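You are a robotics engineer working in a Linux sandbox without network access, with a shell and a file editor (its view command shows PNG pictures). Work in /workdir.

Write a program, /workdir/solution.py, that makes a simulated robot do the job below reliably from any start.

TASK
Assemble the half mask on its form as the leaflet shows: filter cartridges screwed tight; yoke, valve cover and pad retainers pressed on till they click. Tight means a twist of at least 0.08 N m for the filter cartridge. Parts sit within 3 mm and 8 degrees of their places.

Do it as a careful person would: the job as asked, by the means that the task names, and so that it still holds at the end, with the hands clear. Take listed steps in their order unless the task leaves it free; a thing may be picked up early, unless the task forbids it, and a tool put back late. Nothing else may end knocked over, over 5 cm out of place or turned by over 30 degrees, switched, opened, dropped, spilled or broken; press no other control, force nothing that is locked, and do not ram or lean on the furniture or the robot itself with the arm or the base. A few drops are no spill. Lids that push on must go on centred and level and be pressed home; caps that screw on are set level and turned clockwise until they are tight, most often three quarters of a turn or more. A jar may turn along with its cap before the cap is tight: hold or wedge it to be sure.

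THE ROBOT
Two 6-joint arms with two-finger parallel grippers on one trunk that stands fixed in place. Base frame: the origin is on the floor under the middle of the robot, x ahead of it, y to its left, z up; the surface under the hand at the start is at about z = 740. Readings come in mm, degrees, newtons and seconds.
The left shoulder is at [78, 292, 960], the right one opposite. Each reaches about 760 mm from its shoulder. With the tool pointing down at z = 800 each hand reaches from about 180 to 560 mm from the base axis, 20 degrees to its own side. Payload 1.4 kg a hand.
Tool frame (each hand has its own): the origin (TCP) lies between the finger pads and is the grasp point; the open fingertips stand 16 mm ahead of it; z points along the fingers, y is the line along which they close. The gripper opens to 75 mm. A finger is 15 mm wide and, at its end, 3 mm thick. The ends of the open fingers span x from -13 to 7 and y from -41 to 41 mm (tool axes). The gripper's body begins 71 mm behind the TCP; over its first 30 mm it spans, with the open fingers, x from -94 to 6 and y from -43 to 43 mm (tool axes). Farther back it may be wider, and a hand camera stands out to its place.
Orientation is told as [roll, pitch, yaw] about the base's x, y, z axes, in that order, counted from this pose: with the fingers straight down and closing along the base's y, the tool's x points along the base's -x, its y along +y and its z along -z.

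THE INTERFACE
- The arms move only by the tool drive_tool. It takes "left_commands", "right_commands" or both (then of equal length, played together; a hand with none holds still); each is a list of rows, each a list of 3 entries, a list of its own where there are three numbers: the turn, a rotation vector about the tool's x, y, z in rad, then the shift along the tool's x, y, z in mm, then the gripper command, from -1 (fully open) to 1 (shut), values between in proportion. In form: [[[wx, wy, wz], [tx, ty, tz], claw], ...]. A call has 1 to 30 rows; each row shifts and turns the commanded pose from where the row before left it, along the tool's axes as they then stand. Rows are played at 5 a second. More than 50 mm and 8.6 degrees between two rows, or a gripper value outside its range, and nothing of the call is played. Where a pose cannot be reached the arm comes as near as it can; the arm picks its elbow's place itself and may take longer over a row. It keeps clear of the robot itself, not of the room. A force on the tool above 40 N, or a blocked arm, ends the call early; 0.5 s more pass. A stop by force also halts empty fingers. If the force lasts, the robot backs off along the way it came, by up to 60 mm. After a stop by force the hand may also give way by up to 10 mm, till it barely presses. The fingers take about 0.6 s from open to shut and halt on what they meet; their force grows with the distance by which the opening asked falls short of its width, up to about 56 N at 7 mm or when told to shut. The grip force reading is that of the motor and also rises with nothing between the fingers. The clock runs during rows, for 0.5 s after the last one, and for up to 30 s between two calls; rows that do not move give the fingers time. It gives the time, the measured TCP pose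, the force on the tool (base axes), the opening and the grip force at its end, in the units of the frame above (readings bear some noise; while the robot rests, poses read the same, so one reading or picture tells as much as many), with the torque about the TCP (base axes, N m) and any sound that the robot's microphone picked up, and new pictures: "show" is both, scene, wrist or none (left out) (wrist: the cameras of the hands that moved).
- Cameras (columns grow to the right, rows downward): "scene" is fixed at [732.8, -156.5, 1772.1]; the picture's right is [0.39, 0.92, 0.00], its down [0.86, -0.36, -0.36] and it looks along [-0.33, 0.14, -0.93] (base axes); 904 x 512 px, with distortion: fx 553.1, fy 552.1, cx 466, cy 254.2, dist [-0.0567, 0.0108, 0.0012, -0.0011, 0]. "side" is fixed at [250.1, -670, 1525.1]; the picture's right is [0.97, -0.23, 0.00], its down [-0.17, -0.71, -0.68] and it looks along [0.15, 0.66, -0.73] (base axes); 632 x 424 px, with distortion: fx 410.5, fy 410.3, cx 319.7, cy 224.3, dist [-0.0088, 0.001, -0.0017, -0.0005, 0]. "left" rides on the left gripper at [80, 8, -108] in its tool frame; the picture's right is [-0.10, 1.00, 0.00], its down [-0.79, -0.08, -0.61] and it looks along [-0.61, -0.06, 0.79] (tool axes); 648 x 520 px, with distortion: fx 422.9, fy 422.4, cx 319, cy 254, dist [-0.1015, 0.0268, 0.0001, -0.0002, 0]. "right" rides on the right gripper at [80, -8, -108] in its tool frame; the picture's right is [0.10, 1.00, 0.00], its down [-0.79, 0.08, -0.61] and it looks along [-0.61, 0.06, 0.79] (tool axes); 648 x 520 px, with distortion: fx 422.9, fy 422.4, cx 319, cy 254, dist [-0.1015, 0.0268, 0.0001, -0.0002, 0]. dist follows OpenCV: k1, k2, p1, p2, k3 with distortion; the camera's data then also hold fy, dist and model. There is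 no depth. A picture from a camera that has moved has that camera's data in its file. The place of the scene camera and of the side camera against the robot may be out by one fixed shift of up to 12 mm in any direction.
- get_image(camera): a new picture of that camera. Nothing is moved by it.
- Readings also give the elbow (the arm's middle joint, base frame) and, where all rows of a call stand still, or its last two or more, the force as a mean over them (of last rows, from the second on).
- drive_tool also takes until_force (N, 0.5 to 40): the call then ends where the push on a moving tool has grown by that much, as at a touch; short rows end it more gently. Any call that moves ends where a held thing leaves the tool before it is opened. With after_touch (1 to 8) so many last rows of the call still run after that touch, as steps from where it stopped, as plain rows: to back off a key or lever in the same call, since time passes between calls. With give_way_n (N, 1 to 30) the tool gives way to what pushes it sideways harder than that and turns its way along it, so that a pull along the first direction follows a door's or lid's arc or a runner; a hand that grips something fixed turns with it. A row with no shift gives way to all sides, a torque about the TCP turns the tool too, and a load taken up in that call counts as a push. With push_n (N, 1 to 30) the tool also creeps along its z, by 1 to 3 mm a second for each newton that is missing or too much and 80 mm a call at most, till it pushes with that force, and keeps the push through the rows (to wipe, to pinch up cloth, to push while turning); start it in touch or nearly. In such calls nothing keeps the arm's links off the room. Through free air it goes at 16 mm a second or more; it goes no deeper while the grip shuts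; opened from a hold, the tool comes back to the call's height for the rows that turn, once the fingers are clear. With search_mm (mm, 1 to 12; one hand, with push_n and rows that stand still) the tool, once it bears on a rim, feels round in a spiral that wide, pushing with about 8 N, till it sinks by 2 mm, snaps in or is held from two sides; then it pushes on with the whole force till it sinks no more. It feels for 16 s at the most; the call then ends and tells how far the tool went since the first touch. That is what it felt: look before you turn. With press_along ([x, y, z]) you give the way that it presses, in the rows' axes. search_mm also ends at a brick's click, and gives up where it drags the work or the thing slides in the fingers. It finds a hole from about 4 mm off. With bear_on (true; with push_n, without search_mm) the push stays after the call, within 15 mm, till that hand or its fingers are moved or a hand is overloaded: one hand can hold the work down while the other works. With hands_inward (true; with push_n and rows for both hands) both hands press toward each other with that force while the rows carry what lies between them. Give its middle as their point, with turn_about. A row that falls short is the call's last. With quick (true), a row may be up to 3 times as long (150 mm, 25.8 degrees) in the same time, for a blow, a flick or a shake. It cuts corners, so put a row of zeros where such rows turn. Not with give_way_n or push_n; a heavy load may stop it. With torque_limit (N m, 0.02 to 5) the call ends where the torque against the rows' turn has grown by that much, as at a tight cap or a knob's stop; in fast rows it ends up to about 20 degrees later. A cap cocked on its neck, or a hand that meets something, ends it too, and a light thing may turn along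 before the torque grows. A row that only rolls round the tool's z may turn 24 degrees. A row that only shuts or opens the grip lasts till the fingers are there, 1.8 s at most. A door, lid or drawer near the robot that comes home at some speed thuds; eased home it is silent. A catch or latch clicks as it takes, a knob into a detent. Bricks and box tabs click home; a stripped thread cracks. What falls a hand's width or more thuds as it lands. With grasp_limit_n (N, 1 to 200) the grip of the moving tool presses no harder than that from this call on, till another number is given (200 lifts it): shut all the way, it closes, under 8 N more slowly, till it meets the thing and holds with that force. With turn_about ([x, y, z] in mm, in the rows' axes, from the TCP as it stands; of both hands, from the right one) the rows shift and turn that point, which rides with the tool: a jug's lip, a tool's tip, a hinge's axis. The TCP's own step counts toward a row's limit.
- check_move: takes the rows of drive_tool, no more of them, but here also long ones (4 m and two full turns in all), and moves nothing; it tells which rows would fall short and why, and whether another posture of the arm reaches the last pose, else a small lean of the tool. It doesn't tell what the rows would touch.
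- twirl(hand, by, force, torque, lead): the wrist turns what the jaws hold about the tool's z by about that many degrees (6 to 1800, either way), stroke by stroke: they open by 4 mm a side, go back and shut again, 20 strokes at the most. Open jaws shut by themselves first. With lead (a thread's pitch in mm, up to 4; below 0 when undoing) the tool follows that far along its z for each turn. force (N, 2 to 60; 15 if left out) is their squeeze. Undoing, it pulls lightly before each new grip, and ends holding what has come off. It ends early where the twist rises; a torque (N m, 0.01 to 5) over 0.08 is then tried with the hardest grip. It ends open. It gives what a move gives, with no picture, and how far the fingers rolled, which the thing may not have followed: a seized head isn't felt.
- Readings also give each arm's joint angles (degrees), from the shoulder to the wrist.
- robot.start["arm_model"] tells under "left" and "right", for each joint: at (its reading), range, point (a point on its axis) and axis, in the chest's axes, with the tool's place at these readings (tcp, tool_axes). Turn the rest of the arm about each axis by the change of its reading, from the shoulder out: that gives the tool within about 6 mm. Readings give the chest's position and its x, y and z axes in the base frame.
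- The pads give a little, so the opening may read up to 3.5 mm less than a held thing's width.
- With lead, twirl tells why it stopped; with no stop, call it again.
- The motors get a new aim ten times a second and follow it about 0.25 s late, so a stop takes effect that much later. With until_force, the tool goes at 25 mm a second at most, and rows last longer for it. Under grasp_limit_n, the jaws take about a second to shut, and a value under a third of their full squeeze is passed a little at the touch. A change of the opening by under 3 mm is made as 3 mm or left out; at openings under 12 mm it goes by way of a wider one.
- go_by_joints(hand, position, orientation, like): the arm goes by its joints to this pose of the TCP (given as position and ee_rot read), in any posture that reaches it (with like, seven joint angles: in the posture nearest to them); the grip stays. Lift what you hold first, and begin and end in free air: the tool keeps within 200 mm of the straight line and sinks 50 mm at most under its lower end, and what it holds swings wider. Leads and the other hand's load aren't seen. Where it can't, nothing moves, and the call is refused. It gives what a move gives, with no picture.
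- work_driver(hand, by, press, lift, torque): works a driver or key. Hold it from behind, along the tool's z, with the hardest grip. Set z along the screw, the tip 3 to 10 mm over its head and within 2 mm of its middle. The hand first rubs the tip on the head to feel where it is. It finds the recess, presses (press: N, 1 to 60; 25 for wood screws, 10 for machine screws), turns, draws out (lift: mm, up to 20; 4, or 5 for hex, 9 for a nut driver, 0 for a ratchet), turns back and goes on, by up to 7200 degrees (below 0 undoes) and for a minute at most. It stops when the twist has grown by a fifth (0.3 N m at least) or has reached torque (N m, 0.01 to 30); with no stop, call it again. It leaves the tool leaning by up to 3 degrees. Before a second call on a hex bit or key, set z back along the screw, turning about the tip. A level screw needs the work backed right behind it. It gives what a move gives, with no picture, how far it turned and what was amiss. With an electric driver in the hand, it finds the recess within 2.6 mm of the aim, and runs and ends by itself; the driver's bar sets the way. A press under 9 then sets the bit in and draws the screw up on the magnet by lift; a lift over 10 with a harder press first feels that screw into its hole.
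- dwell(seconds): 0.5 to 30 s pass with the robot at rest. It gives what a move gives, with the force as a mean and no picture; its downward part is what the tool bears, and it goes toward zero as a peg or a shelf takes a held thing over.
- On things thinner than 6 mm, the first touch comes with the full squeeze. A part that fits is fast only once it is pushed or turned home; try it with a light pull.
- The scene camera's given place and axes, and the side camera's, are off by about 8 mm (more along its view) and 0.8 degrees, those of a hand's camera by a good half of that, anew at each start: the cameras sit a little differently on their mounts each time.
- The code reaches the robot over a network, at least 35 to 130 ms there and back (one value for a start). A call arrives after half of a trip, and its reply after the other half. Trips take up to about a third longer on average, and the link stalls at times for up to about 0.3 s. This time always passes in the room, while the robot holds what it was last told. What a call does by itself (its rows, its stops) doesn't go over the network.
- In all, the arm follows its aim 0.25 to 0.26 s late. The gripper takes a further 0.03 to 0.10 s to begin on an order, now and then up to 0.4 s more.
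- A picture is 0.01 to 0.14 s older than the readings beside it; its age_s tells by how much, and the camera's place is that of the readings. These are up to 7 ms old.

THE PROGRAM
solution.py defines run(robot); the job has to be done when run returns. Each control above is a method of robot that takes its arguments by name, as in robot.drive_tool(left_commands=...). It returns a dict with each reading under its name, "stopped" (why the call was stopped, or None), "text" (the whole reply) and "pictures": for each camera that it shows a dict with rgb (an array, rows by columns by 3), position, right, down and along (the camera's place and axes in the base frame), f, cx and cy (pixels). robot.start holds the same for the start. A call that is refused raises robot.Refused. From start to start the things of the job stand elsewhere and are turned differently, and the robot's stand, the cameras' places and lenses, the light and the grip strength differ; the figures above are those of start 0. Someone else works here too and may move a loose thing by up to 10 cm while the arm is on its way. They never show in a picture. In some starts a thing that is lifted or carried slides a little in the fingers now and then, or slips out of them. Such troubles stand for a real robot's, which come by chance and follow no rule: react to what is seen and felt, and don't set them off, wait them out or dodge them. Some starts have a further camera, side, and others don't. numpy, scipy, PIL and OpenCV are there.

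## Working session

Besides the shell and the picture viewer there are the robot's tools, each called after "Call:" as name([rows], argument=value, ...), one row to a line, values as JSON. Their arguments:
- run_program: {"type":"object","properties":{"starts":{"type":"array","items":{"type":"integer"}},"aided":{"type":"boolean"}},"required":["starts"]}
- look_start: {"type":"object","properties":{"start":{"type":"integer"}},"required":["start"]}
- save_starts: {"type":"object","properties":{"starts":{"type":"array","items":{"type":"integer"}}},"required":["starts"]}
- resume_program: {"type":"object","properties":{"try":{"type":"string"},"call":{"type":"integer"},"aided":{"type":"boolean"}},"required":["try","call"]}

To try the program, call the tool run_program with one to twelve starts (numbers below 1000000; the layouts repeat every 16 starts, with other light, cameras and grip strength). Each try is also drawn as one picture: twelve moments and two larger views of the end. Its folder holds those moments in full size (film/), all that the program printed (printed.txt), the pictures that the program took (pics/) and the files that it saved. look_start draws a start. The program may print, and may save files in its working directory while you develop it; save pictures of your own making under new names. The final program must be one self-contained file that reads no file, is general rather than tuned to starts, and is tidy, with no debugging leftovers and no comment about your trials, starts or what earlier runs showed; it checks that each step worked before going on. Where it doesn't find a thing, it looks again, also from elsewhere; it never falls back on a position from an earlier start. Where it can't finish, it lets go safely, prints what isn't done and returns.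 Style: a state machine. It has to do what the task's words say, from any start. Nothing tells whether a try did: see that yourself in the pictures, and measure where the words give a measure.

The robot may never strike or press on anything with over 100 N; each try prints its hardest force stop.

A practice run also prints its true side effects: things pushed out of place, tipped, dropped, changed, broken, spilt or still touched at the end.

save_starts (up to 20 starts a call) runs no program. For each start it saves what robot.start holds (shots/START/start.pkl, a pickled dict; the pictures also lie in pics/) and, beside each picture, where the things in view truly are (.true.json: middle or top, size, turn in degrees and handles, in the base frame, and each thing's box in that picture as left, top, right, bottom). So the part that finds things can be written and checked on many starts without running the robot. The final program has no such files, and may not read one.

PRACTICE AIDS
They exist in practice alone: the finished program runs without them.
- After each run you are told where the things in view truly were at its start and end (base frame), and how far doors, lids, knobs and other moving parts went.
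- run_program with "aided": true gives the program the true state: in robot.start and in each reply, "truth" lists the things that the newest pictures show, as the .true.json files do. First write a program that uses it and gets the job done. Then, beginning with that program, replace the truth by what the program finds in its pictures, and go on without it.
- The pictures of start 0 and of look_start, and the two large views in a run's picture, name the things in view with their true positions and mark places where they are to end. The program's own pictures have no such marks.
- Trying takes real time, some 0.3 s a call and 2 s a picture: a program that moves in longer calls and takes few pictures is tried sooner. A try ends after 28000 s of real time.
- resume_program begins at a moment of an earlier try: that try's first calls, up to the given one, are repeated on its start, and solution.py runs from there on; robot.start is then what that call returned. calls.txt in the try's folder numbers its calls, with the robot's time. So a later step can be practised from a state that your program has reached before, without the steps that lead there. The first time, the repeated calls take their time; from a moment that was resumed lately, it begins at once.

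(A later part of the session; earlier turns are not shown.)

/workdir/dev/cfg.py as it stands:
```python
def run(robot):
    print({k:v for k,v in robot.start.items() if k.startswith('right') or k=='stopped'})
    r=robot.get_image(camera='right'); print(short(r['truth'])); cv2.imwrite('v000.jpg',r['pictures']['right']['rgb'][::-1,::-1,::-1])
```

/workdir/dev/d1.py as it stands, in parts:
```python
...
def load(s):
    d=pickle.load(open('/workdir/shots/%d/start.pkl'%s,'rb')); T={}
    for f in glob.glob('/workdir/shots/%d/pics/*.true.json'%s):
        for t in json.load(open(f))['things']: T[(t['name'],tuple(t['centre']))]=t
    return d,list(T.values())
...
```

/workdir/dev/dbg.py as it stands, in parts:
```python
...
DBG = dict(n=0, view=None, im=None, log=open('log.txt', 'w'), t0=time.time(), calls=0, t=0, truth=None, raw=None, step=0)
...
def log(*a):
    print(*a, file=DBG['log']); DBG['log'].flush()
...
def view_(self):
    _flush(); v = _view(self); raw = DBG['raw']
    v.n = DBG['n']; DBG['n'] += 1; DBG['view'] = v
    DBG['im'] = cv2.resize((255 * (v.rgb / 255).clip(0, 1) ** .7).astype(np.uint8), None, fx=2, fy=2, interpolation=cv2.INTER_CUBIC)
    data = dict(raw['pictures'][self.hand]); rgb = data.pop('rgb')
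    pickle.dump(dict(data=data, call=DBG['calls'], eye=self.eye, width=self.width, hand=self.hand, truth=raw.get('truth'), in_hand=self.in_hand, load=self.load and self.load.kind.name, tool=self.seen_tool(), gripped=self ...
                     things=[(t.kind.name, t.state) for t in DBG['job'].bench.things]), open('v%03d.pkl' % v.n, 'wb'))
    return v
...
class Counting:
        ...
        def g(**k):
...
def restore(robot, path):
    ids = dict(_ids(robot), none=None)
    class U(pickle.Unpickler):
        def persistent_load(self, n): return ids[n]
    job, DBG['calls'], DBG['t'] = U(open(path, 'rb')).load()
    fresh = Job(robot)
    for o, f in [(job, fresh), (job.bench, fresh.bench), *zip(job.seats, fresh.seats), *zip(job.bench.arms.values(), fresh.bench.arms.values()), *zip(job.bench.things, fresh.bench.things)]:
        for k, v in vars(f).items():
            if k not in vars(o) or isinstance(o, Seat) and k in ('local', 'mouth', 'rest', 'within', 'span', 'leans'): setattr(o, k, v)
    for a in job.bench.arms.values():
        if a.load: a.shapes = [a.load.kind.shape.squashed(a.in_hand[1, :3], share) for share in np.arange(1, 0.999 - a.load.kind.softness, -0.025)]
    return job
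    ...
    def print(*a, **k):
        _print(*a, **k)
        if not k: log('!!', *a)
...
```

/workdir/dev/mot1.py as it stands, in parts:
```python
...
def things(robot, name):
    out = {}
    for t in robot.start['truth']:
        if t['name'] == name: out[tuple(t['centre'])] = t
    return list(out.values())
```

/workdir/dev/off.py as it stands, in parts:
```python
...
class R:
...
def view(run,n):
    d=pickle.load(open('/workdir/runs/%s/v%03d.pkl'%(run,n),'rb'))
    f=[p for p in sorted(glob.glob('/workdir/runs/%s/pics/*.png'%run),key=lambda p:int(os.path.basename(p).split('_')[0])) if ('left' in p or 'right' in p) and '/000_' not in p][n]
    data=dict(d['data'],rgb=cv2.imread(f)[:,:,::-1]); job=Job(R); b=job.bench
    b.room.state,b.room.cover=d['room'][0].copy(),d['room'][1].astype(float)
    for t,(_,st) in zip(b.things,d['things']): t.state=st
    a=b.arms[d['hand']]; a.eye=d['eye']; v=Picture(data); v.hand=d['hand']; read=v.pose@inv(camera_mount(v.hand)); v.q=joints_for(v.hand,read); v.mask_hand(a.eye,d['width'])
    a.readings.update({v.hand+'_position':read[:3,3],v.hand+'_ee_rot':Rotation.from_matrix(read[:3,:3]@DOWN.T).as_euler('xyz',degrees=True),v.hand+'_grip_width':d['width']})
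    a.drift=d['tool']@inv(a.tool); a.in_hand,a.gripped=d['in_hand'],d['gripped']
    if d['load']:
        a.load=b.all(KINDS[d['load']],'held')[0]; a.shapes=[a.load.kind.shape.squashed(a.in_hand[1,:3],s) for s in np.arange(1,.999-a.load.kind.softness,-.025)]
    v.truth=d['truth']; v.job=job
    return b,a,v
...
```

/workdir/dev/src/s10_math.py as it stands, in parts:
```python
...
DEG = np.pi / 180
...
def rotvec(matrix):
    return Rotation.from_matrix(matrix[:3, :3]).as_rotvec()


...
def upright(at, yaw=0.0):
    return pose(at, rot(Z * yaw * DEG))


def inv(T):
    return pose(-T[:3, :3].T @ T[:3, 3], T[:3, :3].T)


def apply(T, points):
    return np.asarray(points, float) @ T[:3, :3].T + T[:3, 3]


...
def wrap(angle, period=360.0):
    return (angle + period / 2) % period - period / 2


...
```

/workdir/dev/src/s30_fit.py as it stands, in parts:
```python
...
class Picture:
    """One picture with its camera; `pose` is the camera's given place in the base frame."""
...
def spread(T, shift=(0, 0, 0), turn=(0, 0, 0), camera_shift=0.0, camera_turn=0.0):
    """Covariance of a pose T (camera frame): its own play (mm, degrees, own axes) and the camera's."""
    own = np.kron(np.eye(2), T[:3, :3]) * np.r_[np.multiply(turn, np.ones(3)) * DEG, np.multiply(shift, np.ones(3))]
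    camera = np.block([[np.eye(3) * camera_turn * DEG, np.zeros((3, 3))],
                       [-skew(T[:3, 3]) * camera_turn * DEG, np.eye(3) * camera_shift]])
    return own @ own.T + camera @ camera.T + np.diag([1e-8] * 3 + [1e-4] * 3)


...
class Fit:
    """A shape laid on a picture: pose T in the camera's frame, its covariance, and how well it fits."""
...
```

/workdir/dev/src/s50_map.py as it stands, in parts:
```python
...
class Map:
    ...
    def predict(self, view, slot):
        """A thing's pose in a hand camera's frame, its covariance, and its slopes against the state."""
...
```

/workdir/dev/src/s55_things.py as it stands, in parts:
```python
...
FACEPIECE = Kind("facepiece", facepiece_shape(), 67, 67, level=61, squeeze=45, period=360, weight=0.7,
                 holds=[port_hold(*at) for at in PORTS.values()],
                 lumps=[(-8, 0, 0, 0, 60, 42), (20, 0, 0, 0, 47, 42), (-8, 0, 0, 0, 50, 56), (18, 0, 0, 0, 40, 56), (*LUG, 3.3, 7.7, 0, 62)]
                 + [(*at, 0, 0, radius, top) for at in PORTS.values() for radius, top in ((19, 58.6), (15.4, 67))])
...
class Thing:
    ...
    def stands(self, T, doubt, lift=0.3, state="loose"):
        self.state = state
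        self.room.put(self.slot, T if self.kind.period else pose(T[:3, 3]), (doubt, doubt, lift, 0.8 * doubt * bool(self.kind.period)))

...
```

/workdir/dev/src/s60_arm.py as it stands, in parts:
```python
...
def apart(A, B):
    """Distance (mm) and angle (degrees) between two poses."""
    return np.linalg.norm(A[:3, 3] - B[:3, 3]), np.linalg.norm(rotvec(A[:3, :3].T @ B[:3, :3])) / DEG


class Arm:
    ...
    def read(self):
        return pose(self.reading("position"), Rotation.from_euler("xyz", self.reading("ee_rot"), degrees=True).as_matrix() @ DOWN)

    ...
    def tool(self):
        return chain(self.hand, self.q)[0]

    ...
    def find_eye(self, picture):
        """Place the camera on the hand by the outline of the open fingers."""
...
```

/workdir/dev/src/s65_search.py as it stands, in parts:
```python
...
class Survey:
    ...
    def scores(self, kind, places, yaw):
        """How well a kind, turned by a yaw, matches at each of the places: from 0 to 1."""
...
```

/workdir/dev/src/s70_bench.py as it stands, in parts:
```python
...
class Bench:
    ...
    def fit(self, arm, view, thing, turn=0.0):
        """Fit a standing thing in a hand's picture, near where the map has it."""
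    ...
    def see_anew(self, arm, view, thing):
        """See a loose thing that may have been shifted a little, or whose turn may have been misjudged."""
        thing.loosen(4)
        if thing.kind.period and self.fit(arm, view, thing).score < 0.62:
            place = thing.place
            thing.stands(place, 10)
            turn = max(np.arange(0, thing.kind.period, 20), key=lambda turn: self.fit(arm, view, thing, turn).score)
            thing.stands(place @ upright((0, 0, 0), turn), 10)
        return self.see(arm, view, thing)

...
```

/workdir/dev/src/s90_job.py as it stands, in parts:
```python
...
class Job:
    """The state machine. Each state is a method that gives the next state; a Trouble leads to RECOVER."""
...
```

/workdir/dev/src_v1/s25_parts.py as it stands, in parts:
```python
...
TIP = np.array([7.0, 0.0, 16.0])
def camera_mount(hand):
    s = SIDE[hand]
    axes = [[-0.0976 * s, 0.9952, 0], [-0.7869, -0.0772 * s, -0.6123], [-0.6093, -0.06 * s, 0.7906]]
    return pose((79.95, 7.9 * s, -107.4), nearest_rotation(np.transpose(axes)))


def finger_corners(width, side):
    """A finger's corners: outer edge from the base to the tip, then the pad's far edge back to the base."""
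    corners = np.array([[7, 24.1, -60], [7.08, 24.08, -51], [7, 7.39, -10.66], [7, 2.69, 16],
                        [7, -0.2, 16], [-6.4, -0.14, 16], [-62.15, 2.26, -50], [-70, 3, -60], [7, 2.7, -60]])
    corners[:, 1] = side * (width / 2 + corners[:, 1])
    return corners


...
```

View /tmp/v.png

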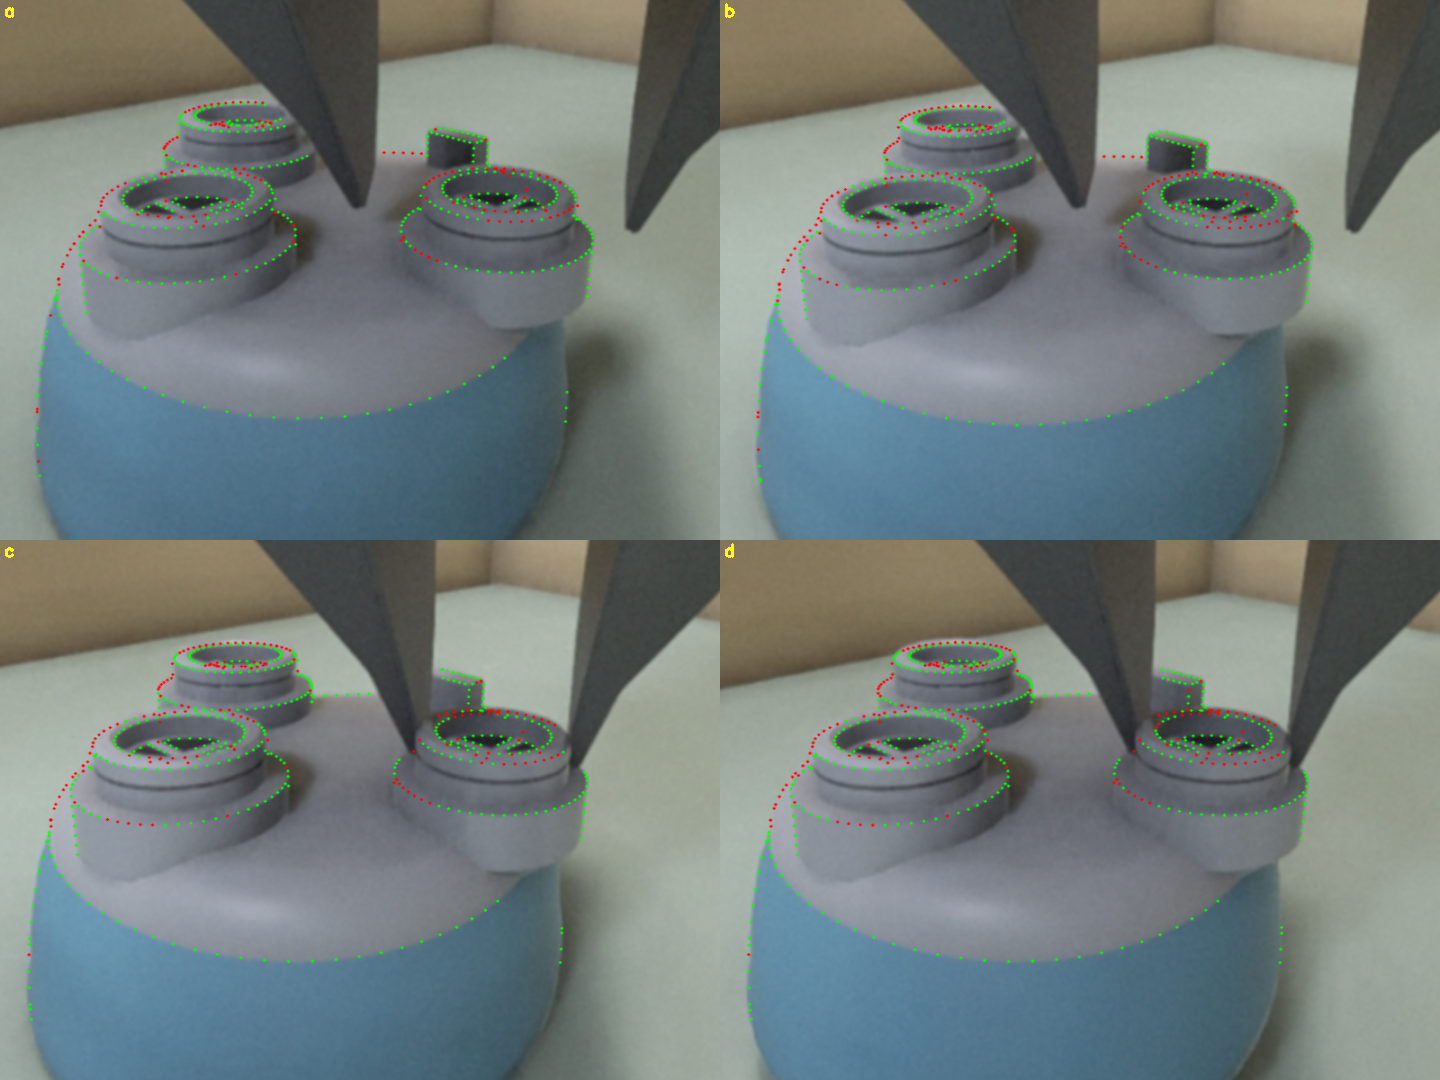

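```bash
cd /workdir/dev; python - <<'E'
import sys; sys.path.insert(0,'/workdir/dev')
from off import *
for run,n in (('038_start2',14),('038_start2',15),('038_start2',16),('039_start2',2),('038_start2',10),('038_start1',9)):
    b,a,v=view(run,n); th=b.things[2]
    T,S,_=b.room.predict(v,th.slot)
    f=b.fit(a,v,th); g=Fit(v,FACEPIECE.shape,T,spread(T,5,5),14,reaches=(12,8,5,3,3))
    tip=lambda T: apply(inv(v.tool@T),TIP)
    print(run,n,'pred',tip(T),'fit %.2f'%f.score,tip(f.T),'free %.2f'%g.score,tip(g.T),'sd',np.sqrt(np.diag(S))[3:],np.sqrt(np.diag(f.covariance))[3:],np.sqrt(np.diag(g.covariance))[3:], rotvec(g.T@inv(f.T))/DEG, a.eye[:3,3])
E
```

```text
038_start2 14 pred [  5.64 -38.61 109.79] fit 0.77 [  7.07 -36.98 107.2 ] free 0.78 [  7.1  -36.95 107.14] sd [3.46 2.61 2.31] [0.13 0.08 0.25] [0.13 0.08 0.25] [ 0.06 -0.01 -0.01] [  83.79   -8.92 -117.79]
038_start2 15 pred [  3.59 -38.2   74.6 ] fit 0.72 [  4.54 -38.62  72.86] free 0.72 [  4.6  -38.57  72.81] sd [3.3  2.5  1.87] [0.11 0.06 0.2 ] [0.11 0.06 0.21] [ 0.07 -0.04 -0.02] [  83.79   -8.92 -117.79]
038_start2 16 pred [  3.64 -37.79  60.8 ] fit 0.71 [  3.74 -37.78  59.69] free 0.71 [  3.77 -37.75  59.67] sd [2.96 2.43 1.65] [0.11 0.06 0.2 ] [0.12 0.06 0.21] [ 0.05 -0.   -0.01] [  83.79   -8.92 -117.79]
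039_start2 2 pred [  2.89 -36.54  62.29] fit 0.69 [  3.85 -37.81  60.85] free 0.69 [  3.88 -37.78  60.83] sd [2.96 2.43 1.65] [0.11 0.06 0.2 ] [0.11 0.06 0.2 ] [ 0.05 -0.02 -0.01] [  83.79   -8.92 -117.79]
038_start2 10 pred [  2.2  -40.58  58.27] fit 0.76 [  1.39 -40.34  59.79] free 0.76 [  1.38 -40.35  59.8 ] sd [2.27 2.08 2.38] [0.1  0.08 0.22] [0.1  0.08 0.23] [0.03 0.01 0.02] [  85.21    7.69 -111.5 ]
038_start1 9 pred [ 1.21 41.35 60.21] fit 0.65 [ 1.18 40.83 60.81] free 0.65 [ 1.17 40.84 60.82] sd [2.31 2.01 1.79] [0.11 0.06 0.19] [0.11 0.06 0.2 ] [ 0.01 -0.    0.01] [  84.43   12.64 -111.41]
```

```bash
cd /workdir/dev; python - <<'E'
import sys; sys.path.insert(0,'/workdir/dev')
from off import *
out=[]
for s in range(36):
    R.start=pickle.load(open('/workdir/shots/%d/start.pkl'%s,'rb')); b=Job(R).bench
    for h,a in b.arms.items():
        p=Picture(R.start['pictures'][h]); given=inv(a.read)@p.pose; f=a.find_eye(p); f=a.find_eye(p)
        d=inv(camera_mount(h))@given; e=inv(given)@a.eye; out.append([s,*d[:3,3],*rotvec(d)/DEG,*e[:3,3],*rotvec(e)/DEG])
out=np.array(out); print(out[:8]); print(out.mean(0),out.std(0),sep='\n')
E
grep -n camera_mount src/*.py
```

```text
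[[  0.    -0.1   -0.01   0.18   0.04  -0.01  -0.07   4.08 -10.61  -8.55   0.13  -0.14  -0.05]
 [  0.    -0.11   0.54   0.16  -0.03  -0.01  -0.07  -4.39  -2.13   0.76   0.54   0.1   -0.05]
 [  1.     0.16  -0.16   0.14   0.01  -0.02   0.08   4.03  -1.44  -6.33   0.38   0.08  -0.54]
 [  1.    -0.2    0.69   0.15  -0.01   0.06   0.05  -1.02  -1.2   -4.38   0.14  -0.02  -0.52]
 [  2.    -0.4    0.27   0.41   0.03   0.09   0.01  -0.43  -1.85  -6.81   0.16  -0.17  -0.08]
 [  2.     0.55   0.09   3.61  -0.03   0.06  -0.04  -1.26   3.09 -14.15   0.08  -0.09  -0.02]
 [  3.     0.1   -0.37   0.05   0.13   0.04   0.04  -4.57   5.11  -3.21  -0.12  -0.3   -0.28]
 [  3.     0.03  -0.46  -0.28   0.07   0.02   0.01  -2.75   4.64  -6.94   0.2    0.19   0.37]]
[17.5   0.01  0.11  0.18  0.02  0.    0.01 -0.17 -0.55  0.51  0.07  0.03 -0.01]
[10.39  0.33  0.33  0.47  0.05  0.06  0.06  2.76  2.97  5.63  0.23  0.15  0.25]
src/s25_parts.py:141:def camera_mount(hand):
src/s60_arm.py:32:        self.eye, self.eye_doubt = camera_mount(hand), spread(inv(camera_mount(hand)), 0, 0, 5.0, 0.3)
src/s60_arm.py:213:        picture.hand, picture.q = self.hand, joints_for(self.hand, picture.pose @ inv(camera_mount(self.hand)))
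```

```bash
cd /workdir/dev; python - <<'E'
p='src/s60_arm.py'; s=open(p).read()
s=s.replace('''        self.eye, self.eye_doubt = camera_mount(hand), spread(inv(camera_mount(hand)), 0, 0, 5.0, 0.3)
''','''        self.mount = inv(self.read) @ Picture(robot.start["pictures"][hand]).pose
        self.eye, self.eye_doubt = self.mount, spread(inv(self.mount), 0, 0, 5.0, 0.3)
''')
s=s.replace("picture.pose @ inv(camera_mount(self.hand))","picture.pose @ inv(self.mount)")
open(p,'w').write(s)
p='src/s25_parts.py'; s=open(p).read()
a=s.index('def camera_mount'); b=s.index('def finger_corners'); s=s[:a]+s[b:]
open(p,'w').write(s)
p='src/s70_bench.py'; s=open(p).read()
s=s.replace('''            turn = max(np.arange(0, thing.kind.period, 20), key=lambda turn: self.fit(arm, view, thing, turn).score)
            thing.stands(place @ upright((0, 0, 0), turn), 10)
''','''            scores = {}
            for turn in sorted(np.arange(-thing.kind.period / 2, thing.kind.period / 2, 15), key=lambda turn: (abs(wrap(turn, 90)) > 20, abs(turn))):
                scores[turn] = self.fit(arm, view, thing, turn).score
                if scores[turn] > 0.68:
                    break
            thing.stands(place @ upright((0, 0, 0), max(scores, key=scores.get)), 10)
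''')
open(p,'w').write(s)
p='dbg.py'; s=open(p).read()
s=s.replace("eye=self.eye, width","eye=self.eye, mount=self.mount, width")
s=s.replace("    v.n = DBG['n'];","    if apart(self.read @ self.mount, v.pose)[0] > .4: log('    mount/creep', (v.pose - self.read @ self.mount)[:3, 3])\n    v.n = DBG['n'];")
s=s.replace("    fresh = Job(robot)\n","    robot.start = dict(pickle.load(open('/workdir/shots/0/start.pkl', 'rb'))); fresh = Job(robot)\n")
open(p,'w').write(s)
p='off.py'; s=open(p).read()
s=s.replace("inv(camera_mount(v.hand))","inv(d.get('mount',a.mount))")
open(p,'w').write(s)
E
echo 'STOP_AFTER = lambda job: sum(s.troubles for s in job.seats) > 5' > cfg.py
./build.sh dbg.py cfg.py
```

```text
(no output)
```

Call:
run_program(starts=[0,2,3,5], aided=true)

```text
start 0: the program ran to its end; ended at 450 s after 287 calls; force stops 0; side effects: hm valve out is still touched; picture: runs/041_start0/film.png
truly, at the start (base frame, mm): mask facepiece middle [589.0, 153.0, 773.0], turned -89.0 degrees; inlet valve middle [447.0, 154.0, 748.0], turned 134.0 degrees; inlet valve middle [475.0, 327.0, 748.0], turned -105.0 degrees; outlet valve middle [601.0, 334.0, 748.0], turned -16.0 degrees; dust pad middle [479.0, -238.0, 745.0], turned -161.0 degrees; dust pad middle [655.0, -242.0, 745.0], turned -25.0 degrees; valve cover middle [478.0, 404.0, 752.0], turned -105.0 degrees; strap yoke middle [436.0, 254.0, 746.0], turned 157.0 degrees; filter cartridge middle [302.0, 35.0, 758.0], turned 129.0 degrees; pad retainer middle [370.0, -371.0, 747.0], turned -13.0 degrees; filter cartridge middle [318.0, -79.0, 758.0], turned 15.0 degrees; pad retainer middle [554.0, -184.0, 747.0], turned 179.0 degrees
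truly, at the end (base frame, mm): mask facepiece middle [554.0, -20.0, 783.0], turned -91.0 degrees; inlet valve middle [447.0, 154.0, 748.0], turned 134.0 degrees; inlet valve middle [475.0, 327.0, 748.0], turned -105.0 degrees; outlet valve middle [513.0, -19.0, 820.0], turned -52.0 degrees; dust pad middle [479.0, -238.0, 745.0], turned -161.0 degrees; dust pad middle [655.0, -242.0, 745.0], turned -25.0 degrees; valve cover middle [478.0, 404.0, 752.0], turned -105.0 degrees; strap yoke middle [595.0, -20.0, 808.0], turned 90.0 degrees; filter cartridge middle [302.0, 35.0, 758.0], turned 129.0 degrees; pad retainer middle [370.0, -371.0, 747.0], turned -13.0 degrees; filter cartridge middle [318.0, -79.0, 758.0], turned 15.0 degrees; pad retainer middle [554.0, -184.0, 747.0], turned 179.0 degrees; leaflet middle [795.0, 97.0, 873.0], turned -88.0 degrees; yellow wedge middle [493.0, -609.0, 753.0], turned 180.0 degrees
OFFER: the facepiece or its seat is not to be seen
FETCH: the fingers did not meet the facepiece
OFFER: the facepiece or its seat is not to be seen
OFFER: the facepiece or its seat is not to be seen
FETCH: the fingers did not meet the facepiece
OFFER: the outlet valve or its seat is not to be seen

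start 2: the program ran to its end; ended at 687 s after 480 calls; force stops 0; side effects: none; picture: runs/041_start2/film.png
truly, at the start (base frame, mm): mask facepiece middle [633.0, 300.0, 773.0], turned 149.0 degrees; inlet valve middle [327.0, 161.0, 748.0], turned -161.0 degrees; inlet valve middle [446.0, 60.0, 748.0], turned 131.0 degrees; outlet valve middle [335.0, -32.0, 748.0], turned -93.0 degrees; dust pad middle [288.0, -360.0, 745.0], turned -158.0 degrees; dust pad middle [359.0, -157.0, 745.0], turned -48.0 degrees; valve cover middle [373.0, 268.0, 752.0], turned 112.0 degrees; strap yoke middle [429.0, -10.0, 746.0], turned -168.0 degrees; filter cartridge middle [326.0, -487.0, 758.0], turned -140.0 degrees; pad retainer middle [625.0, -466.0, 747.0], turned -179.0 degrees; filter cartridge middle [360.0, -580.0, 758.0], turned -178.0 degrees; pad retainer middle [575.0, -328.0, 747.0], turned 55.0 degrees
truly, at the end (base frame, mm): mask facepiece middle [554.0, -120.0, 783.0], turned -89.0 degrees; inlet valve middle [327.0, 161.0, 748.0], turned -161.0 degrees; inlet valve middle [446.0, 60.0, 748.0], turned 131.0 degrees; outlet valve middle [514.0, -120.0, 822.0], turned -120.0 degrees; dust pad middle [288.0, -360.0, 745.0], turned -158.0 degrees; dust pad middle [359.0, -157.0, 745.0], turned -48.0 degrees; valve cover middle [373.0, 268.0, 752.0], turned 112.0 degrees; strap yoke middle [595.0, -119.0, 808.0], turned -87.0 degrees; filter cartridge middle [326.0, -487.0, 758.0], turned -140.0 degrees; pad retainer middle [625.0, -466.0, 747.0], turned -179.0 degrees; filter cartridge middle [360.0, -580.0, 758.0], turned -178.0 degrees; pad retainer middle [575.0, -328.0, 747.0], turned 55.0 degrees; leaflet middle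 [797.0, -77.0, 873.0], turned -91.0 degrees
FETCH: the fingers did not meet the facepiece
FETCH: the fingers did not meet the facepiece
FETCH: the yoke is not where it was
FETCH: the yoke is not where it was
OFFER: the yoke does not go on
INSPECT: the outlet valve is not on its seat

start 3: the program ran to its end; ended at 720 s after 443 calls; force stops 1, the hardest at 40 N; side effects: hm valve l is still touched; picture: runs/041_start3/film.png
truly, at the start (base frame, mm): mask facepiece middle [572.0, 56.0, 773.0], turned -156.0 degrees; inlet valve middle [638.0, 265.0, 748.0], turned 142.0 degrees; inlet valve middle [495.0, -227.0, 748.0], turned 132.0 degrees; outlet valve middle [521.0, 258.0, 748.0], turned 155.0 degrees; dust pad middle [389.0, -171.0, 745.0], turned -22.0 degrees; dust pad middle [330.0, -295.0, 745.0], turned -136.0 degrees; valve cover middle [322.0, 153.0, 752.0], turned 65.0 degrees; strap yoke middle [683.0, 183.0, 746.0], turned -162.0 degrees; filter cartridge middle [571.0, -432.0, 758.0], turned -112.0 degrees; pad retainer middle [513.0, -299.0, 747.0], turned 121.0 degrees; filter cartridge middle [368.0, -75.0, 758.0], turned -174.0 degrees; pad retainer middle [729.0, -427.0, 747.0], turned -69.0 degrees; yellow wedge middle [493.0, -709.0, 753.0], turned 180.0 degrees
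truly, at the end (base frame, mm): mask facepiece middle [545.0, -115.0, 798.0], turned -100.0 degrees; inlet valve middle [557.0, -160.0, 848.0], turned -48.0 degrees; inlet valve middle [426.0, -41.0, 747.0], turned 108.0 degrees; outlet valve middle [405.0, 16.0, 747.0], turned 72.0 degrees; dust pad middle [389.0, -171.0, 745.0], turned -22.0 degrees; dust pad middle [330.0, -295.0, 745.0], turned -136.0 degrees; valve cover middle [322.0, 153.0, 752.0], turned 65.0 degrees; strap yoke middle [579.0, -119.0, 831.0], turned 79.0 degrees; filter cartridge middle [571.0, -432.0, 758.0], turned -112.0 degrees; pad retainer middle [513.0, -299.0, 747.0], turned 121.0 degrees; filter cartridge middle [368.0, -75.0, 758.0], turned -174.0 degrees; pad retainer middle [729.0, -427.0, 747.0], turned -69.0 degrees; leaflet middle [821.0, -82.0, 873.0], turned -78.0 degrees
INSPECT: the inlet valve is not on its seat
OFFER: the inlet valve or its seat is not to be seen
OFFER: the inlet valve or its seat is not to be seen
OFFER: the inlet valve or its seat is not to be seen
OFFER: the inlet valve or its seat is not to be seen
OFFER: the inlet valve or its seat is not to be seen

start 5: the program ran to its end; ended at 543 s after 350 calls; force stops 0; side effects: hm valve r is still touched; picture: runs/041_start5/film.png
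truly, at the start (base frame, mm): mask facepiece middle [326.0, 177.0, 773.0], turned -85.0 degrees; inlet valve middle [362.0, 288.0, 748.0], turned 16.0 degrees; inlet valve middle [475.0, 474.0, 748.0], turned -10.0 degrees; outlet valve middle [266.0, 282.0, 748.0], turned 108.0 degrees; dust pad middle [441.0, 37.0, 745.0], turned -65.0 degrees; dust pad middle [491.0, -53.0, 745.0], turned 95.0 degrees; valve cover middle [630.0, 423.0, 752.0], turned -81.0 degrees; strap yoke middle [540.0, 315.0, 746.0], turned 8.0 degrees; filter cartridge middle [618.0, 11.0, 758.0], turned -122.0 degrees; pad retainer middle [422.0, -255.0, 747.0], turned -45.0 degrees; filter cartridge middle [328.0, 55.0, 758.0], turned 41.0 degrees; pad retainer middle [566.0, -236.0, 747.0], turned 31.0 degrees; yellow wedge middle [493.0, -409.0, 753.0], turned 180.0 degrees; red wedge middle [475.0, -522.0, 753.0], turned -3.0 degrees; red wedge middle [590.0, -409.0, 753.0], turned 0.0 degrees; yellow wedge middle [493.0, -635.0, 753.0], turned -177.0 degrees
truly, at the end (base frame, mm): mask facepiece middle [531.0, 173.0, 801.0], turned -91.0 degrees; inlet valve middle [342.0, 149.0, 747.0], turned 11.0 degrees; inlet valve middle [554.0, 138.0, 846.0], turned 120.0 degrees; outlet valve middle [315.0, 185.0, 748.0], turned -175.0 degrees; dust pad middle [441.0, 37.0, 745.0], turned -65.0 degrees; dust pad middle [491.0, -53.0, 745.0], turned 95.0 degrees; valve cover middle [630.0, 423.0, 752.0], turned -81.0 degrees; strap yoke middle [565.0, 168.0, 835.0], turned -90.0 degrees; filter cartridge middle [618.0, 11.0, 758.0], turned -122.0 degrees; pad retainer middle [422.0, -255.0, 747.0], turned -45.0 degrees; filter cartridge middle [328.0, 54.0, 758.0], turned 41.0 degrees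; pad retainer middle [566.0, -236.0, 747.0], turned 31.0 degrees; leaflet middle [832.0, 195.0, 873.0], turned -86.0 degrees; yellow wedge middle [493.0, -409.0, 753.0], turned 180.0 degrees; red wedge middle [475.0, -522.0, 753.0], turned -3.0 degrees; yellow wedge middle [493.0, -635.0, 753.0], turned -177.0 degrees
INSPECT: the inlet valve is not on its seat
OFFER: the inlet valve or its seat is not to be seen
OFFER: the inlet valve or its seat is not to be seen
OFFER: the inlet valve or its seat is not to be seen
OFFER: the inlet valve or its seat is not to be seen
OFFER: the inlet valve or its seat is not to be seen
```

```bash
cd /workdir/runs; awk '/CHOOSE/{f=1} f' 041_start0/log.txt | grep -v "^  things" | cut -c1-170 | head -150
```

```text
== c22 t58 wall 41 cpu 9 CHOOSE facepiece None | masfac:589,153,773/-89/0 lea:795,97,873/-88/0
  plan facepiece [589.05 148.34] 24.4 left tilt 32.0 w 30.7 spot None
== c23 t65 wall 44 cpu 9 FETCH facepiece left | masfac:589,153,773/-89/0 lea:795,97,873/-88/0
    mount/creep [-0.63  0.12  0.13]
    v006 see facepiece OK s 0.78 n 621 sur 1.4 at [590.  147.8 739.6] 0.4 drift [ 0.7 -0.2  1.8]
      settle True 1 [ 0.3 -0.3  1.4]
    mount/creep [-0.17  0.61 -0.02]
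    v007 see facepiece OK s 0.76 n 609 sur 1.4 at [590.2 147.4 739.4] 0.3 drift [0.8 0.1 1.7]
      settle True 1 [0.5 0.4 0.3]
    mount/creep [-0.28 -0.11  0.28]
    v008 see facepiece OK s 0.70 n 588 sur 1.2 at [590.3 147.1 739.3] 0.3 drift [0.7 0.1 1.3]
    mount/creep [0.34 0.74 1.31]
    v009 load facepiece OK s 0.67 n 539 sur 1.1 moved [-0.6  0.1 -0.4] [-0.1  0.1  0. ] w 29.2
== c35 t81 wall 58 cpu 11 OFFER facepiece left | masfac:588,154,795/-89/1 lea:795,97,873/-88/0
    mount/creep [-0.5   0.04 -0.33]
    v010 see form OK s 0.94 n 27 sur 0.7 at [554.3 -25.4 739.4] -0.1 drift [ 0.5 -0.3  0.3]
    v010 load facepiece OK s 0.68 n 539 sur 1.1 moved [0.  0.  0.1] [-0.1  0.  -0. ] w 29.2
   sight [-0.5   0.92 34.73] [ 0.1 -0.1 -0.2]
      settle True 1 [-0.8  0.4 -0.8]
    v011 see form OK s 0.98 n 25 sur 0.3 at [554.3 -25.4 739.4] -0.1 drift [0.2 0.2 0.3]
    v011 load facepiece OK s 0.68 n 539 sur 1.0 moved [ 0.  -0.1 -0. ] [0.1 0.  0. ] w 29.2
   sight [-1.31  0.81 20.12] [ 0.1  0.1 -0.1]
      settle True 2 [-0.8 -0.2 -1.1]
    mount/creep [-0.12  0.6   0.16]
    v012 see form OK s 0.99 n 24 sur 0.4 at [554.3 -25.5 739.5] -0.1 drift [0.4 0.2 0.2]
    v012 load facepiece OK s 0.68 n 539 sur 1.0 moved [ 0.  0. -0.] [0. 0. 0.] w 29.2
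   sight [-0.51  0.02 19.82] [0.1 0.1 0. ]
    v013 see form FAIL s 0.99 n 17 sur 0.4 at [554.3 -25.5 739.5] -0.1 drift [0.4 0.3 0.2]
    v013 load facepiece OK s 0.68 n 537 sur 0.9 moved [ 0.1 -0.1  0. ] [ 0.   0.1 -0. ] w 29.2
    v014 see form FAIL s 0.99 n 19 sur 0.3 at [554.3 -25.5 739.5] -0.1 drift [0.4 0.3 0.2]
    v014 load facepiece OK s 0.68 n 537 sur 0.9 moved [-0. -0. -0.] [ 0. -0. -0.] w 29.2
    v015 see form FAIL s 0.99 n 17 sur 0.3 at [554.3 -25.5 739.5] -0.1 drift [0.4 0.3 0.2]
    v015 load facepiece OK s 0.67 n 537 sur 0.9 moved [ 0.1  0.1 -0.1] [-0.  0.  0.] w 29.2
!! OFFER: the facepiece or its seat is not to be seen
== c49 t94 wall 76 cpu 13 RECOVER facepiece left | masfac:554,-20,784/-90/0 lea:795,97,873/-88/0
== c50 t98 wall 80 cpu 13 STAGE facepiece left | masfac:554,-20,784/-90/0 lea:795,97,873/-88/0
    mount/creep [-0.47  0.03  0.06]
    v016 load facepiece OK s 0.69 n 537 sur 1.1 moved [-0.1  0.1 -0.1] [-0.  -0.1  0. ] w 29.2
    mount/creep [-0.44  0.18  0.27]
    v017 see facepiece OK s 0.74 n 627 sur 2.5 at [ 305.2 -240.1  739.5] -40.0 drift [-0.3  1.1 -3.4]
== c56 t112 wall 94 cpu 15 CHOOSE facepiece left | masfac:307,-237,773/-130/0
  plan facepiece [ 305.17 -240.15] 24.2 left tilt 32.0 w 30.7 spot None
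== c56 t112 wall 94 cpu 15 FETCH facepiece left | masfac:307,-237,773/-130/0
    mount/creep [-0.56  0.17 -0.08]
    v018 see facepiece OK s 0.78 n 637 sur 2.5 at [ 305.8 -239.7  739.5] -40.0 drift [-0.5  1.1 -3.6]
      settle True 1 [0.3 0.2 0.3]
    v019 see facepiece OK s 0.73 n 608 sur 1.9 at [ 305.8 -240.1  739.5] -40.0 drift [-0.1  1.1 -2.6]
      settle True 1 [ 0.2  0.9 -0.1]
    mount/creep [-0.5  -0.07 -0.19]
    v020 see facepiece OK s 0.69 n 587 sur 1.8 at [ 305.8 -240.5  739.5] -40.1 drift [-0.   1.2 -2.5]
!! FETCH: the fingers did not meet the facepiece
== c66 t124 wall 104 cpu 17 RECOVER facepiece left | masfac:307,-237,773/-130/0
== c68 t129 wall 106 cpu 17 SURVEY facepiece left | masfac:307,-237,773/-130/0
== c71 t137 wall 112 cpu 19 CHOOSE facepiece left | masfac:306,-236,773/-131/0
  plan facepiece [ 305.79 -240.46] 24.2 left tilt 32.0 w 30.7 spot None
== c71 t137 wall 113 cpu 19 FETCH facepiece left | masfac:306,-236,773/-131/0
    mount/creep [-0.27  0.19 -0.25]
    v021 see facepiece OK s 0.78 n 633 sur 1.8 at [ 305.3 -238.9  739.5] -40.9 drift [-0.3  0.8 -2.7]
      settle True 1 [-0.8 -1.9  0.7]
    mount/creep [-0.07  0.91 -0.03]
    v022 see facepiece OK s 0.72 n 614 sur 1.8 at [ 304.9 -239.3  739.5] -40.9 drift [ 0.3  1.2 -2.6]
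      settle True 4 [-0.3  0.  -0.2]
    mount/creep [0.32 0.24 0.48]
    v023 see facepiece OK s 0.69 n 588 sur 1.2 at [ 304.7 -239.6  739.4] -41.0 drift [ 0.3  1.  -1.6]
    mount/creep [-0.5   0.4   0.07]
    v024 load facepiece OK s 0.68 n 540 sur 1.8 moved [-0.5 -0.2 -1.2] [0.2 0.  0.2] w 29.2
== c90 t163 wall 131 cpu 21 OFFER facepiece left | masfac:306,-233,793/-131/1
    mount/creep [-0.37  0.    0.18]
    v025 see form OK s 0.91 n 29 sur 0.8 at [554.5 -25.8 738.4] -0.5 drift [ 0.4 -0.4  1.1]
    v025 load facepiece OK s 0.68 n 540 sur 1.7 moved [ 0.1 -0.   0.1] [-0.   0.1 -0. ] w 29.2
   sight [ 2.11 -1.79 37.56] [0.1 0.1 0. ]
      settle True 2 [0.1 0.1 1.7]
    mount/creep [-0.47  0.11 -0.19]
    v026 see form OK s 0.98 n 24 sur 0.8 at [555.  -25.7 738.2] -0.4 drift [-0.1 -0.4  1. ]
    v026 load facepiece OK s 0.68 n 540 sur 1.7 moved [-0.  0. -0.] [ 0.  -0.1  0. ] w 29.2
   sight [-0.92  0.1  22.82] [ 0.1  0.  -0.2]
    mount/creep [-0.57 -0.14 -0.1 ]
    v027 see form FAIL s 0.99 n 16 sur 0.6 at [555.  -25.7 738.2] -0.4 drift [-0.  -0.4  1. ]
    v027 load facepiece OK s 0.67 n 542 sur 1.6 moved [ 0.1 -0.1  0. ] [0.  0.1 0. ] w 29.2
    mount/creep [-0.57 -0.14 -0.1 ]
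    v028 see form FAIL s 0.98 n 16 sur 0.6 at [555.  -25.7 738.2] -0.4 drift [-0.  -0.4  1. ]
    v028 load facepiece OK s 0.68 n 542 sur 1.6 moved [-0. -0.  0.] [ 0. -0. -0.] w 29.2
    mount/creep [-0.57 -0.14 -0.1 ]
    v029 see form FAIL s 0.98 n 16 sur 0.6 at [555.  -25.7 738.2] -0.4 drift [-0.  -0.4  1. ]
    v029 load facepiece OK s 0.68 n 542 sur 1.6 moved [ 0.  0. -0.] [-0.  0.  0.] w 29.2
!! OFFER: the facepiece or its seat is not to be seen
== c101 t176 wall 148 cpu 23 RECOVER facepiece left | masfac:554,-20,784/-90/0 lea:795,97,873/-88/0
== c102 t180 wall 151 cpu 23 STAGE facepiece left | masfac:554,-20,784/-90/0 lea:795,97,873/-88/0
    v030 load facepiece OK s 0.69 n 541 sur 1.8 moved [-0.1  0.1 -0.1] [-0.1 -0.1  0. ] w 29.2
    v031 see facepiece OK s 0.75 n 633 sur 1.7 at [ 305.5 -238.1  739. ] -40.0 drift [-0.4  0.7 -2.2]
== c108 t194 wall 164 cpu 24 CHOOSE facepiece left | masfac:308,-234,773/-130/0
  plan facepiece [ 305.47 -238.11] 24.3 left tilt 32.0 w 30.7 spot None
== c108 t194 wall 165 cpu 24 FETCH facepiece left | masfac:308,-234,773/-130/0
    mount/creep [-0.57  0.   -0.22]
    v032 see facepiece OK s 0.79 n 628 sur 1.7 at [ 306.7 -237.1  739. ] -39.9 drift [-0.7  0.7 -2.6]
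      settle True 2 [ 0.7 -0.1  2.4]
    mount/creep [-0.47  0.12 -0.15]
    v033 see facepiece OK s 0.75 n 620 sur 1.4 at [ 306.9 -237.4  739. ] -39.9 drift [-0.3  0.9 -1.8]
      settle True 4 [ 0.1 -0.9  1.1]
    v034 see facepiece OK s 0.68 n 588 sur 1.3 at [ 306.7 -237.7  739. ] -39.9 drift [ 0.3  1.  -1.9]
    mount/creep [-0.75  0.14 -0.1 ]
    v035 load facepiece OK s 0.67 n 543 sur 2.7 moved [-1.5 -0.5 -1.1] [ 0.4  0.1 -0.1] w 29.2
== c128 t215 wall 181 cpu 26 OFFER facepiece left | masfac:308,-232,797/-130/1
    mount/creep [-0.51 -0.17 -0.09]
    v036 see form OK s 0.94 n 27 sur 0.5 at [554.9 -25.9 737.6] -0.6 drift [ 0.2 -0.2  0.6]
    v036 load facepiece OK s 0.69 n 543 sur 2.5 moved [ 0.1 -0.   0.1] [ 0.   0.1 -0. ] w 29.2
   sight [-1.44  0.07 34.18] [-0.   0.2 -0.1]
      settle True 1 [-0.6 -0.5  1.2]
    mount/creep [ 0.13  0.58 -0.58]
    v037 see form OK s 0.97 n 25 sur 0.5 at [555.1 -25.9 737.4] -0.6 drift [ 0.  -0.2  0.6]
    v037 load facepiece OK s 0.69 n 543 sur 2.5 moved [ 0.  0. -0.] [0. 0. 0.] w 29.2
   sight [-1.12 -0.49 22.39] [ 0.   0.1 -0. ]
      settle True 1 [ 0.2 -0.1  1.1]
    mount/creep [-0.48  0.19  0.04]
    v038 see form OK s 0.99 n 23 sur 0.6 at [555.2 -25.9 737.2] -0.6 drift [ 0.2 -0.3  0.9]
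    v038 load facepiece OK s 0.68 n 543 sur 2.5 moved [ 0.   0.  -0.1] [ 0. -0.  0.] w 29.2
   sight [ 0.39 -0.21 22.6 ] [-0.1 -0.  -0. ]
    mount/creep [-0.46  0.11  0.3 ]
    v039 see form FAIL s 0.99 n 15 sur 0.4 at [555.2 -25.9 737.2] -0.6 drift [ 0.2 -0.3  0.9]
    v039 load facepiece OK s 0.67 n 542 sur 2.4 moved [ 0.1 -0.   0.1] [-0.   0.2 -0. ] w 29.2
    mount/creep [-0.36  0.11  0.3 ]
    v040 see form FAIL s 0.98 n 15 sur 0.4 at [555.2 -25.9 737.2] -0.6 drift [ 0.2 -0.3  0.9]
    v040 load facepiece OK s 0.67 n 542 sur 2.3 moved [ 0.  0. -0.] [-0.  0.  0.] w 29.2
    mount/creep [-0.36  0.11  0.2 ]
    v041 see form FAIL s 0.99 n 15 sur 0.4 at [555.2 -25.9 737.2] -0.6 drift [ 0.2 -0.3  0.9]
    v041 load facepiece OK s 0.67 n 542 sur 2.4 moved [-0. -0.  0.] [ 0. -0. -0.] w 29.2
!! OFFER: the facepiece or its seat is not to be seen
== c140 t228 wall 197 cpu 28 RECOVER facepiece left | masfac:554,-20,784/-90/0 lea:795,97,873/-88/0
== c141 t232 wall 200 cpu 28 STAGE facepiece left | masfac:554,-20,784/-90/0 lea:795,97,873/-88/0
    mount/creep [-0.06  0.41 -0.14]
    v042 load facepiece OK s 0.68 n 543 sur 2.5 moved [-0.1  0.1 -0.1] [-0.1 -0.1  0. ] w 29.2
    mount/creep [-0.45  0.08  0.12]
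    v043 see facepiece OK s 0.74 n 630 sur 1.3 at [ 305.2 -239.2  738.8] -40.2 drift [-0.5  0.5 -1.8]
== c147 t246 wall 213 cpu 29 CHOOSE facepiece left | masfac:308,-234,773/-130/0
  plan facepiece [ 305.25 -239.18] 24.3 left tilt 32.0 w 30.7 spot None
== c147 t246 wall 213 cpu 30 FETCH facepiece left | masfac:308,-234,773/-130/0
    mount/creep [-0.4  -0.38  1.08]
    v044 see facepiece OK s 0.80 n 633 sur 1.0 at [ 306.4 -238.8  738.8] -40.1 drift [-0.5  0.4 -1.4]
      settle True 1 [0.4 0.3 0.6]
    mount/creep [-0.45  0.45 -0.13]
    v045 see facepiece OK s 0.74 n 607 sur 1.2 at [ 306.4 -238.8  738.9] -40.1 drift [-0.2  0.4 -1.5]
      settle True 1 [ 0.1  0.  -0.9]
    mount/creep [-0.45  0.25 -0.83]
    v046 see facepiece OK s 0.68 n 586 sur 1.1 at [ 306.2 -238.9  738.9] -40.1 drift [ 0.1  0.9 -1.7]
!! FETCH: the fingers did not meet the facepiece
== c157 t257 wall 222 cpu 31 RECOVER facepiece left | masfac:308,-234,773/-130/0
== c159 t262 wall 224 cpu 32 SURVEY facepiece left | masfac:308,-234,773/-130/0
== c162 t270 wall 231 cpu 34 CHOOSE facepiece left | masfac:308,-234,773/-131/0
  plan facepiece [ 306.24 -238.9 ] 24.3 left tilt 32.0 w 30.7 spot None
== c162 t270 wall 232 cpu 34 FETCH facepiece left | masfac:308,-234,773/-131/0
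```

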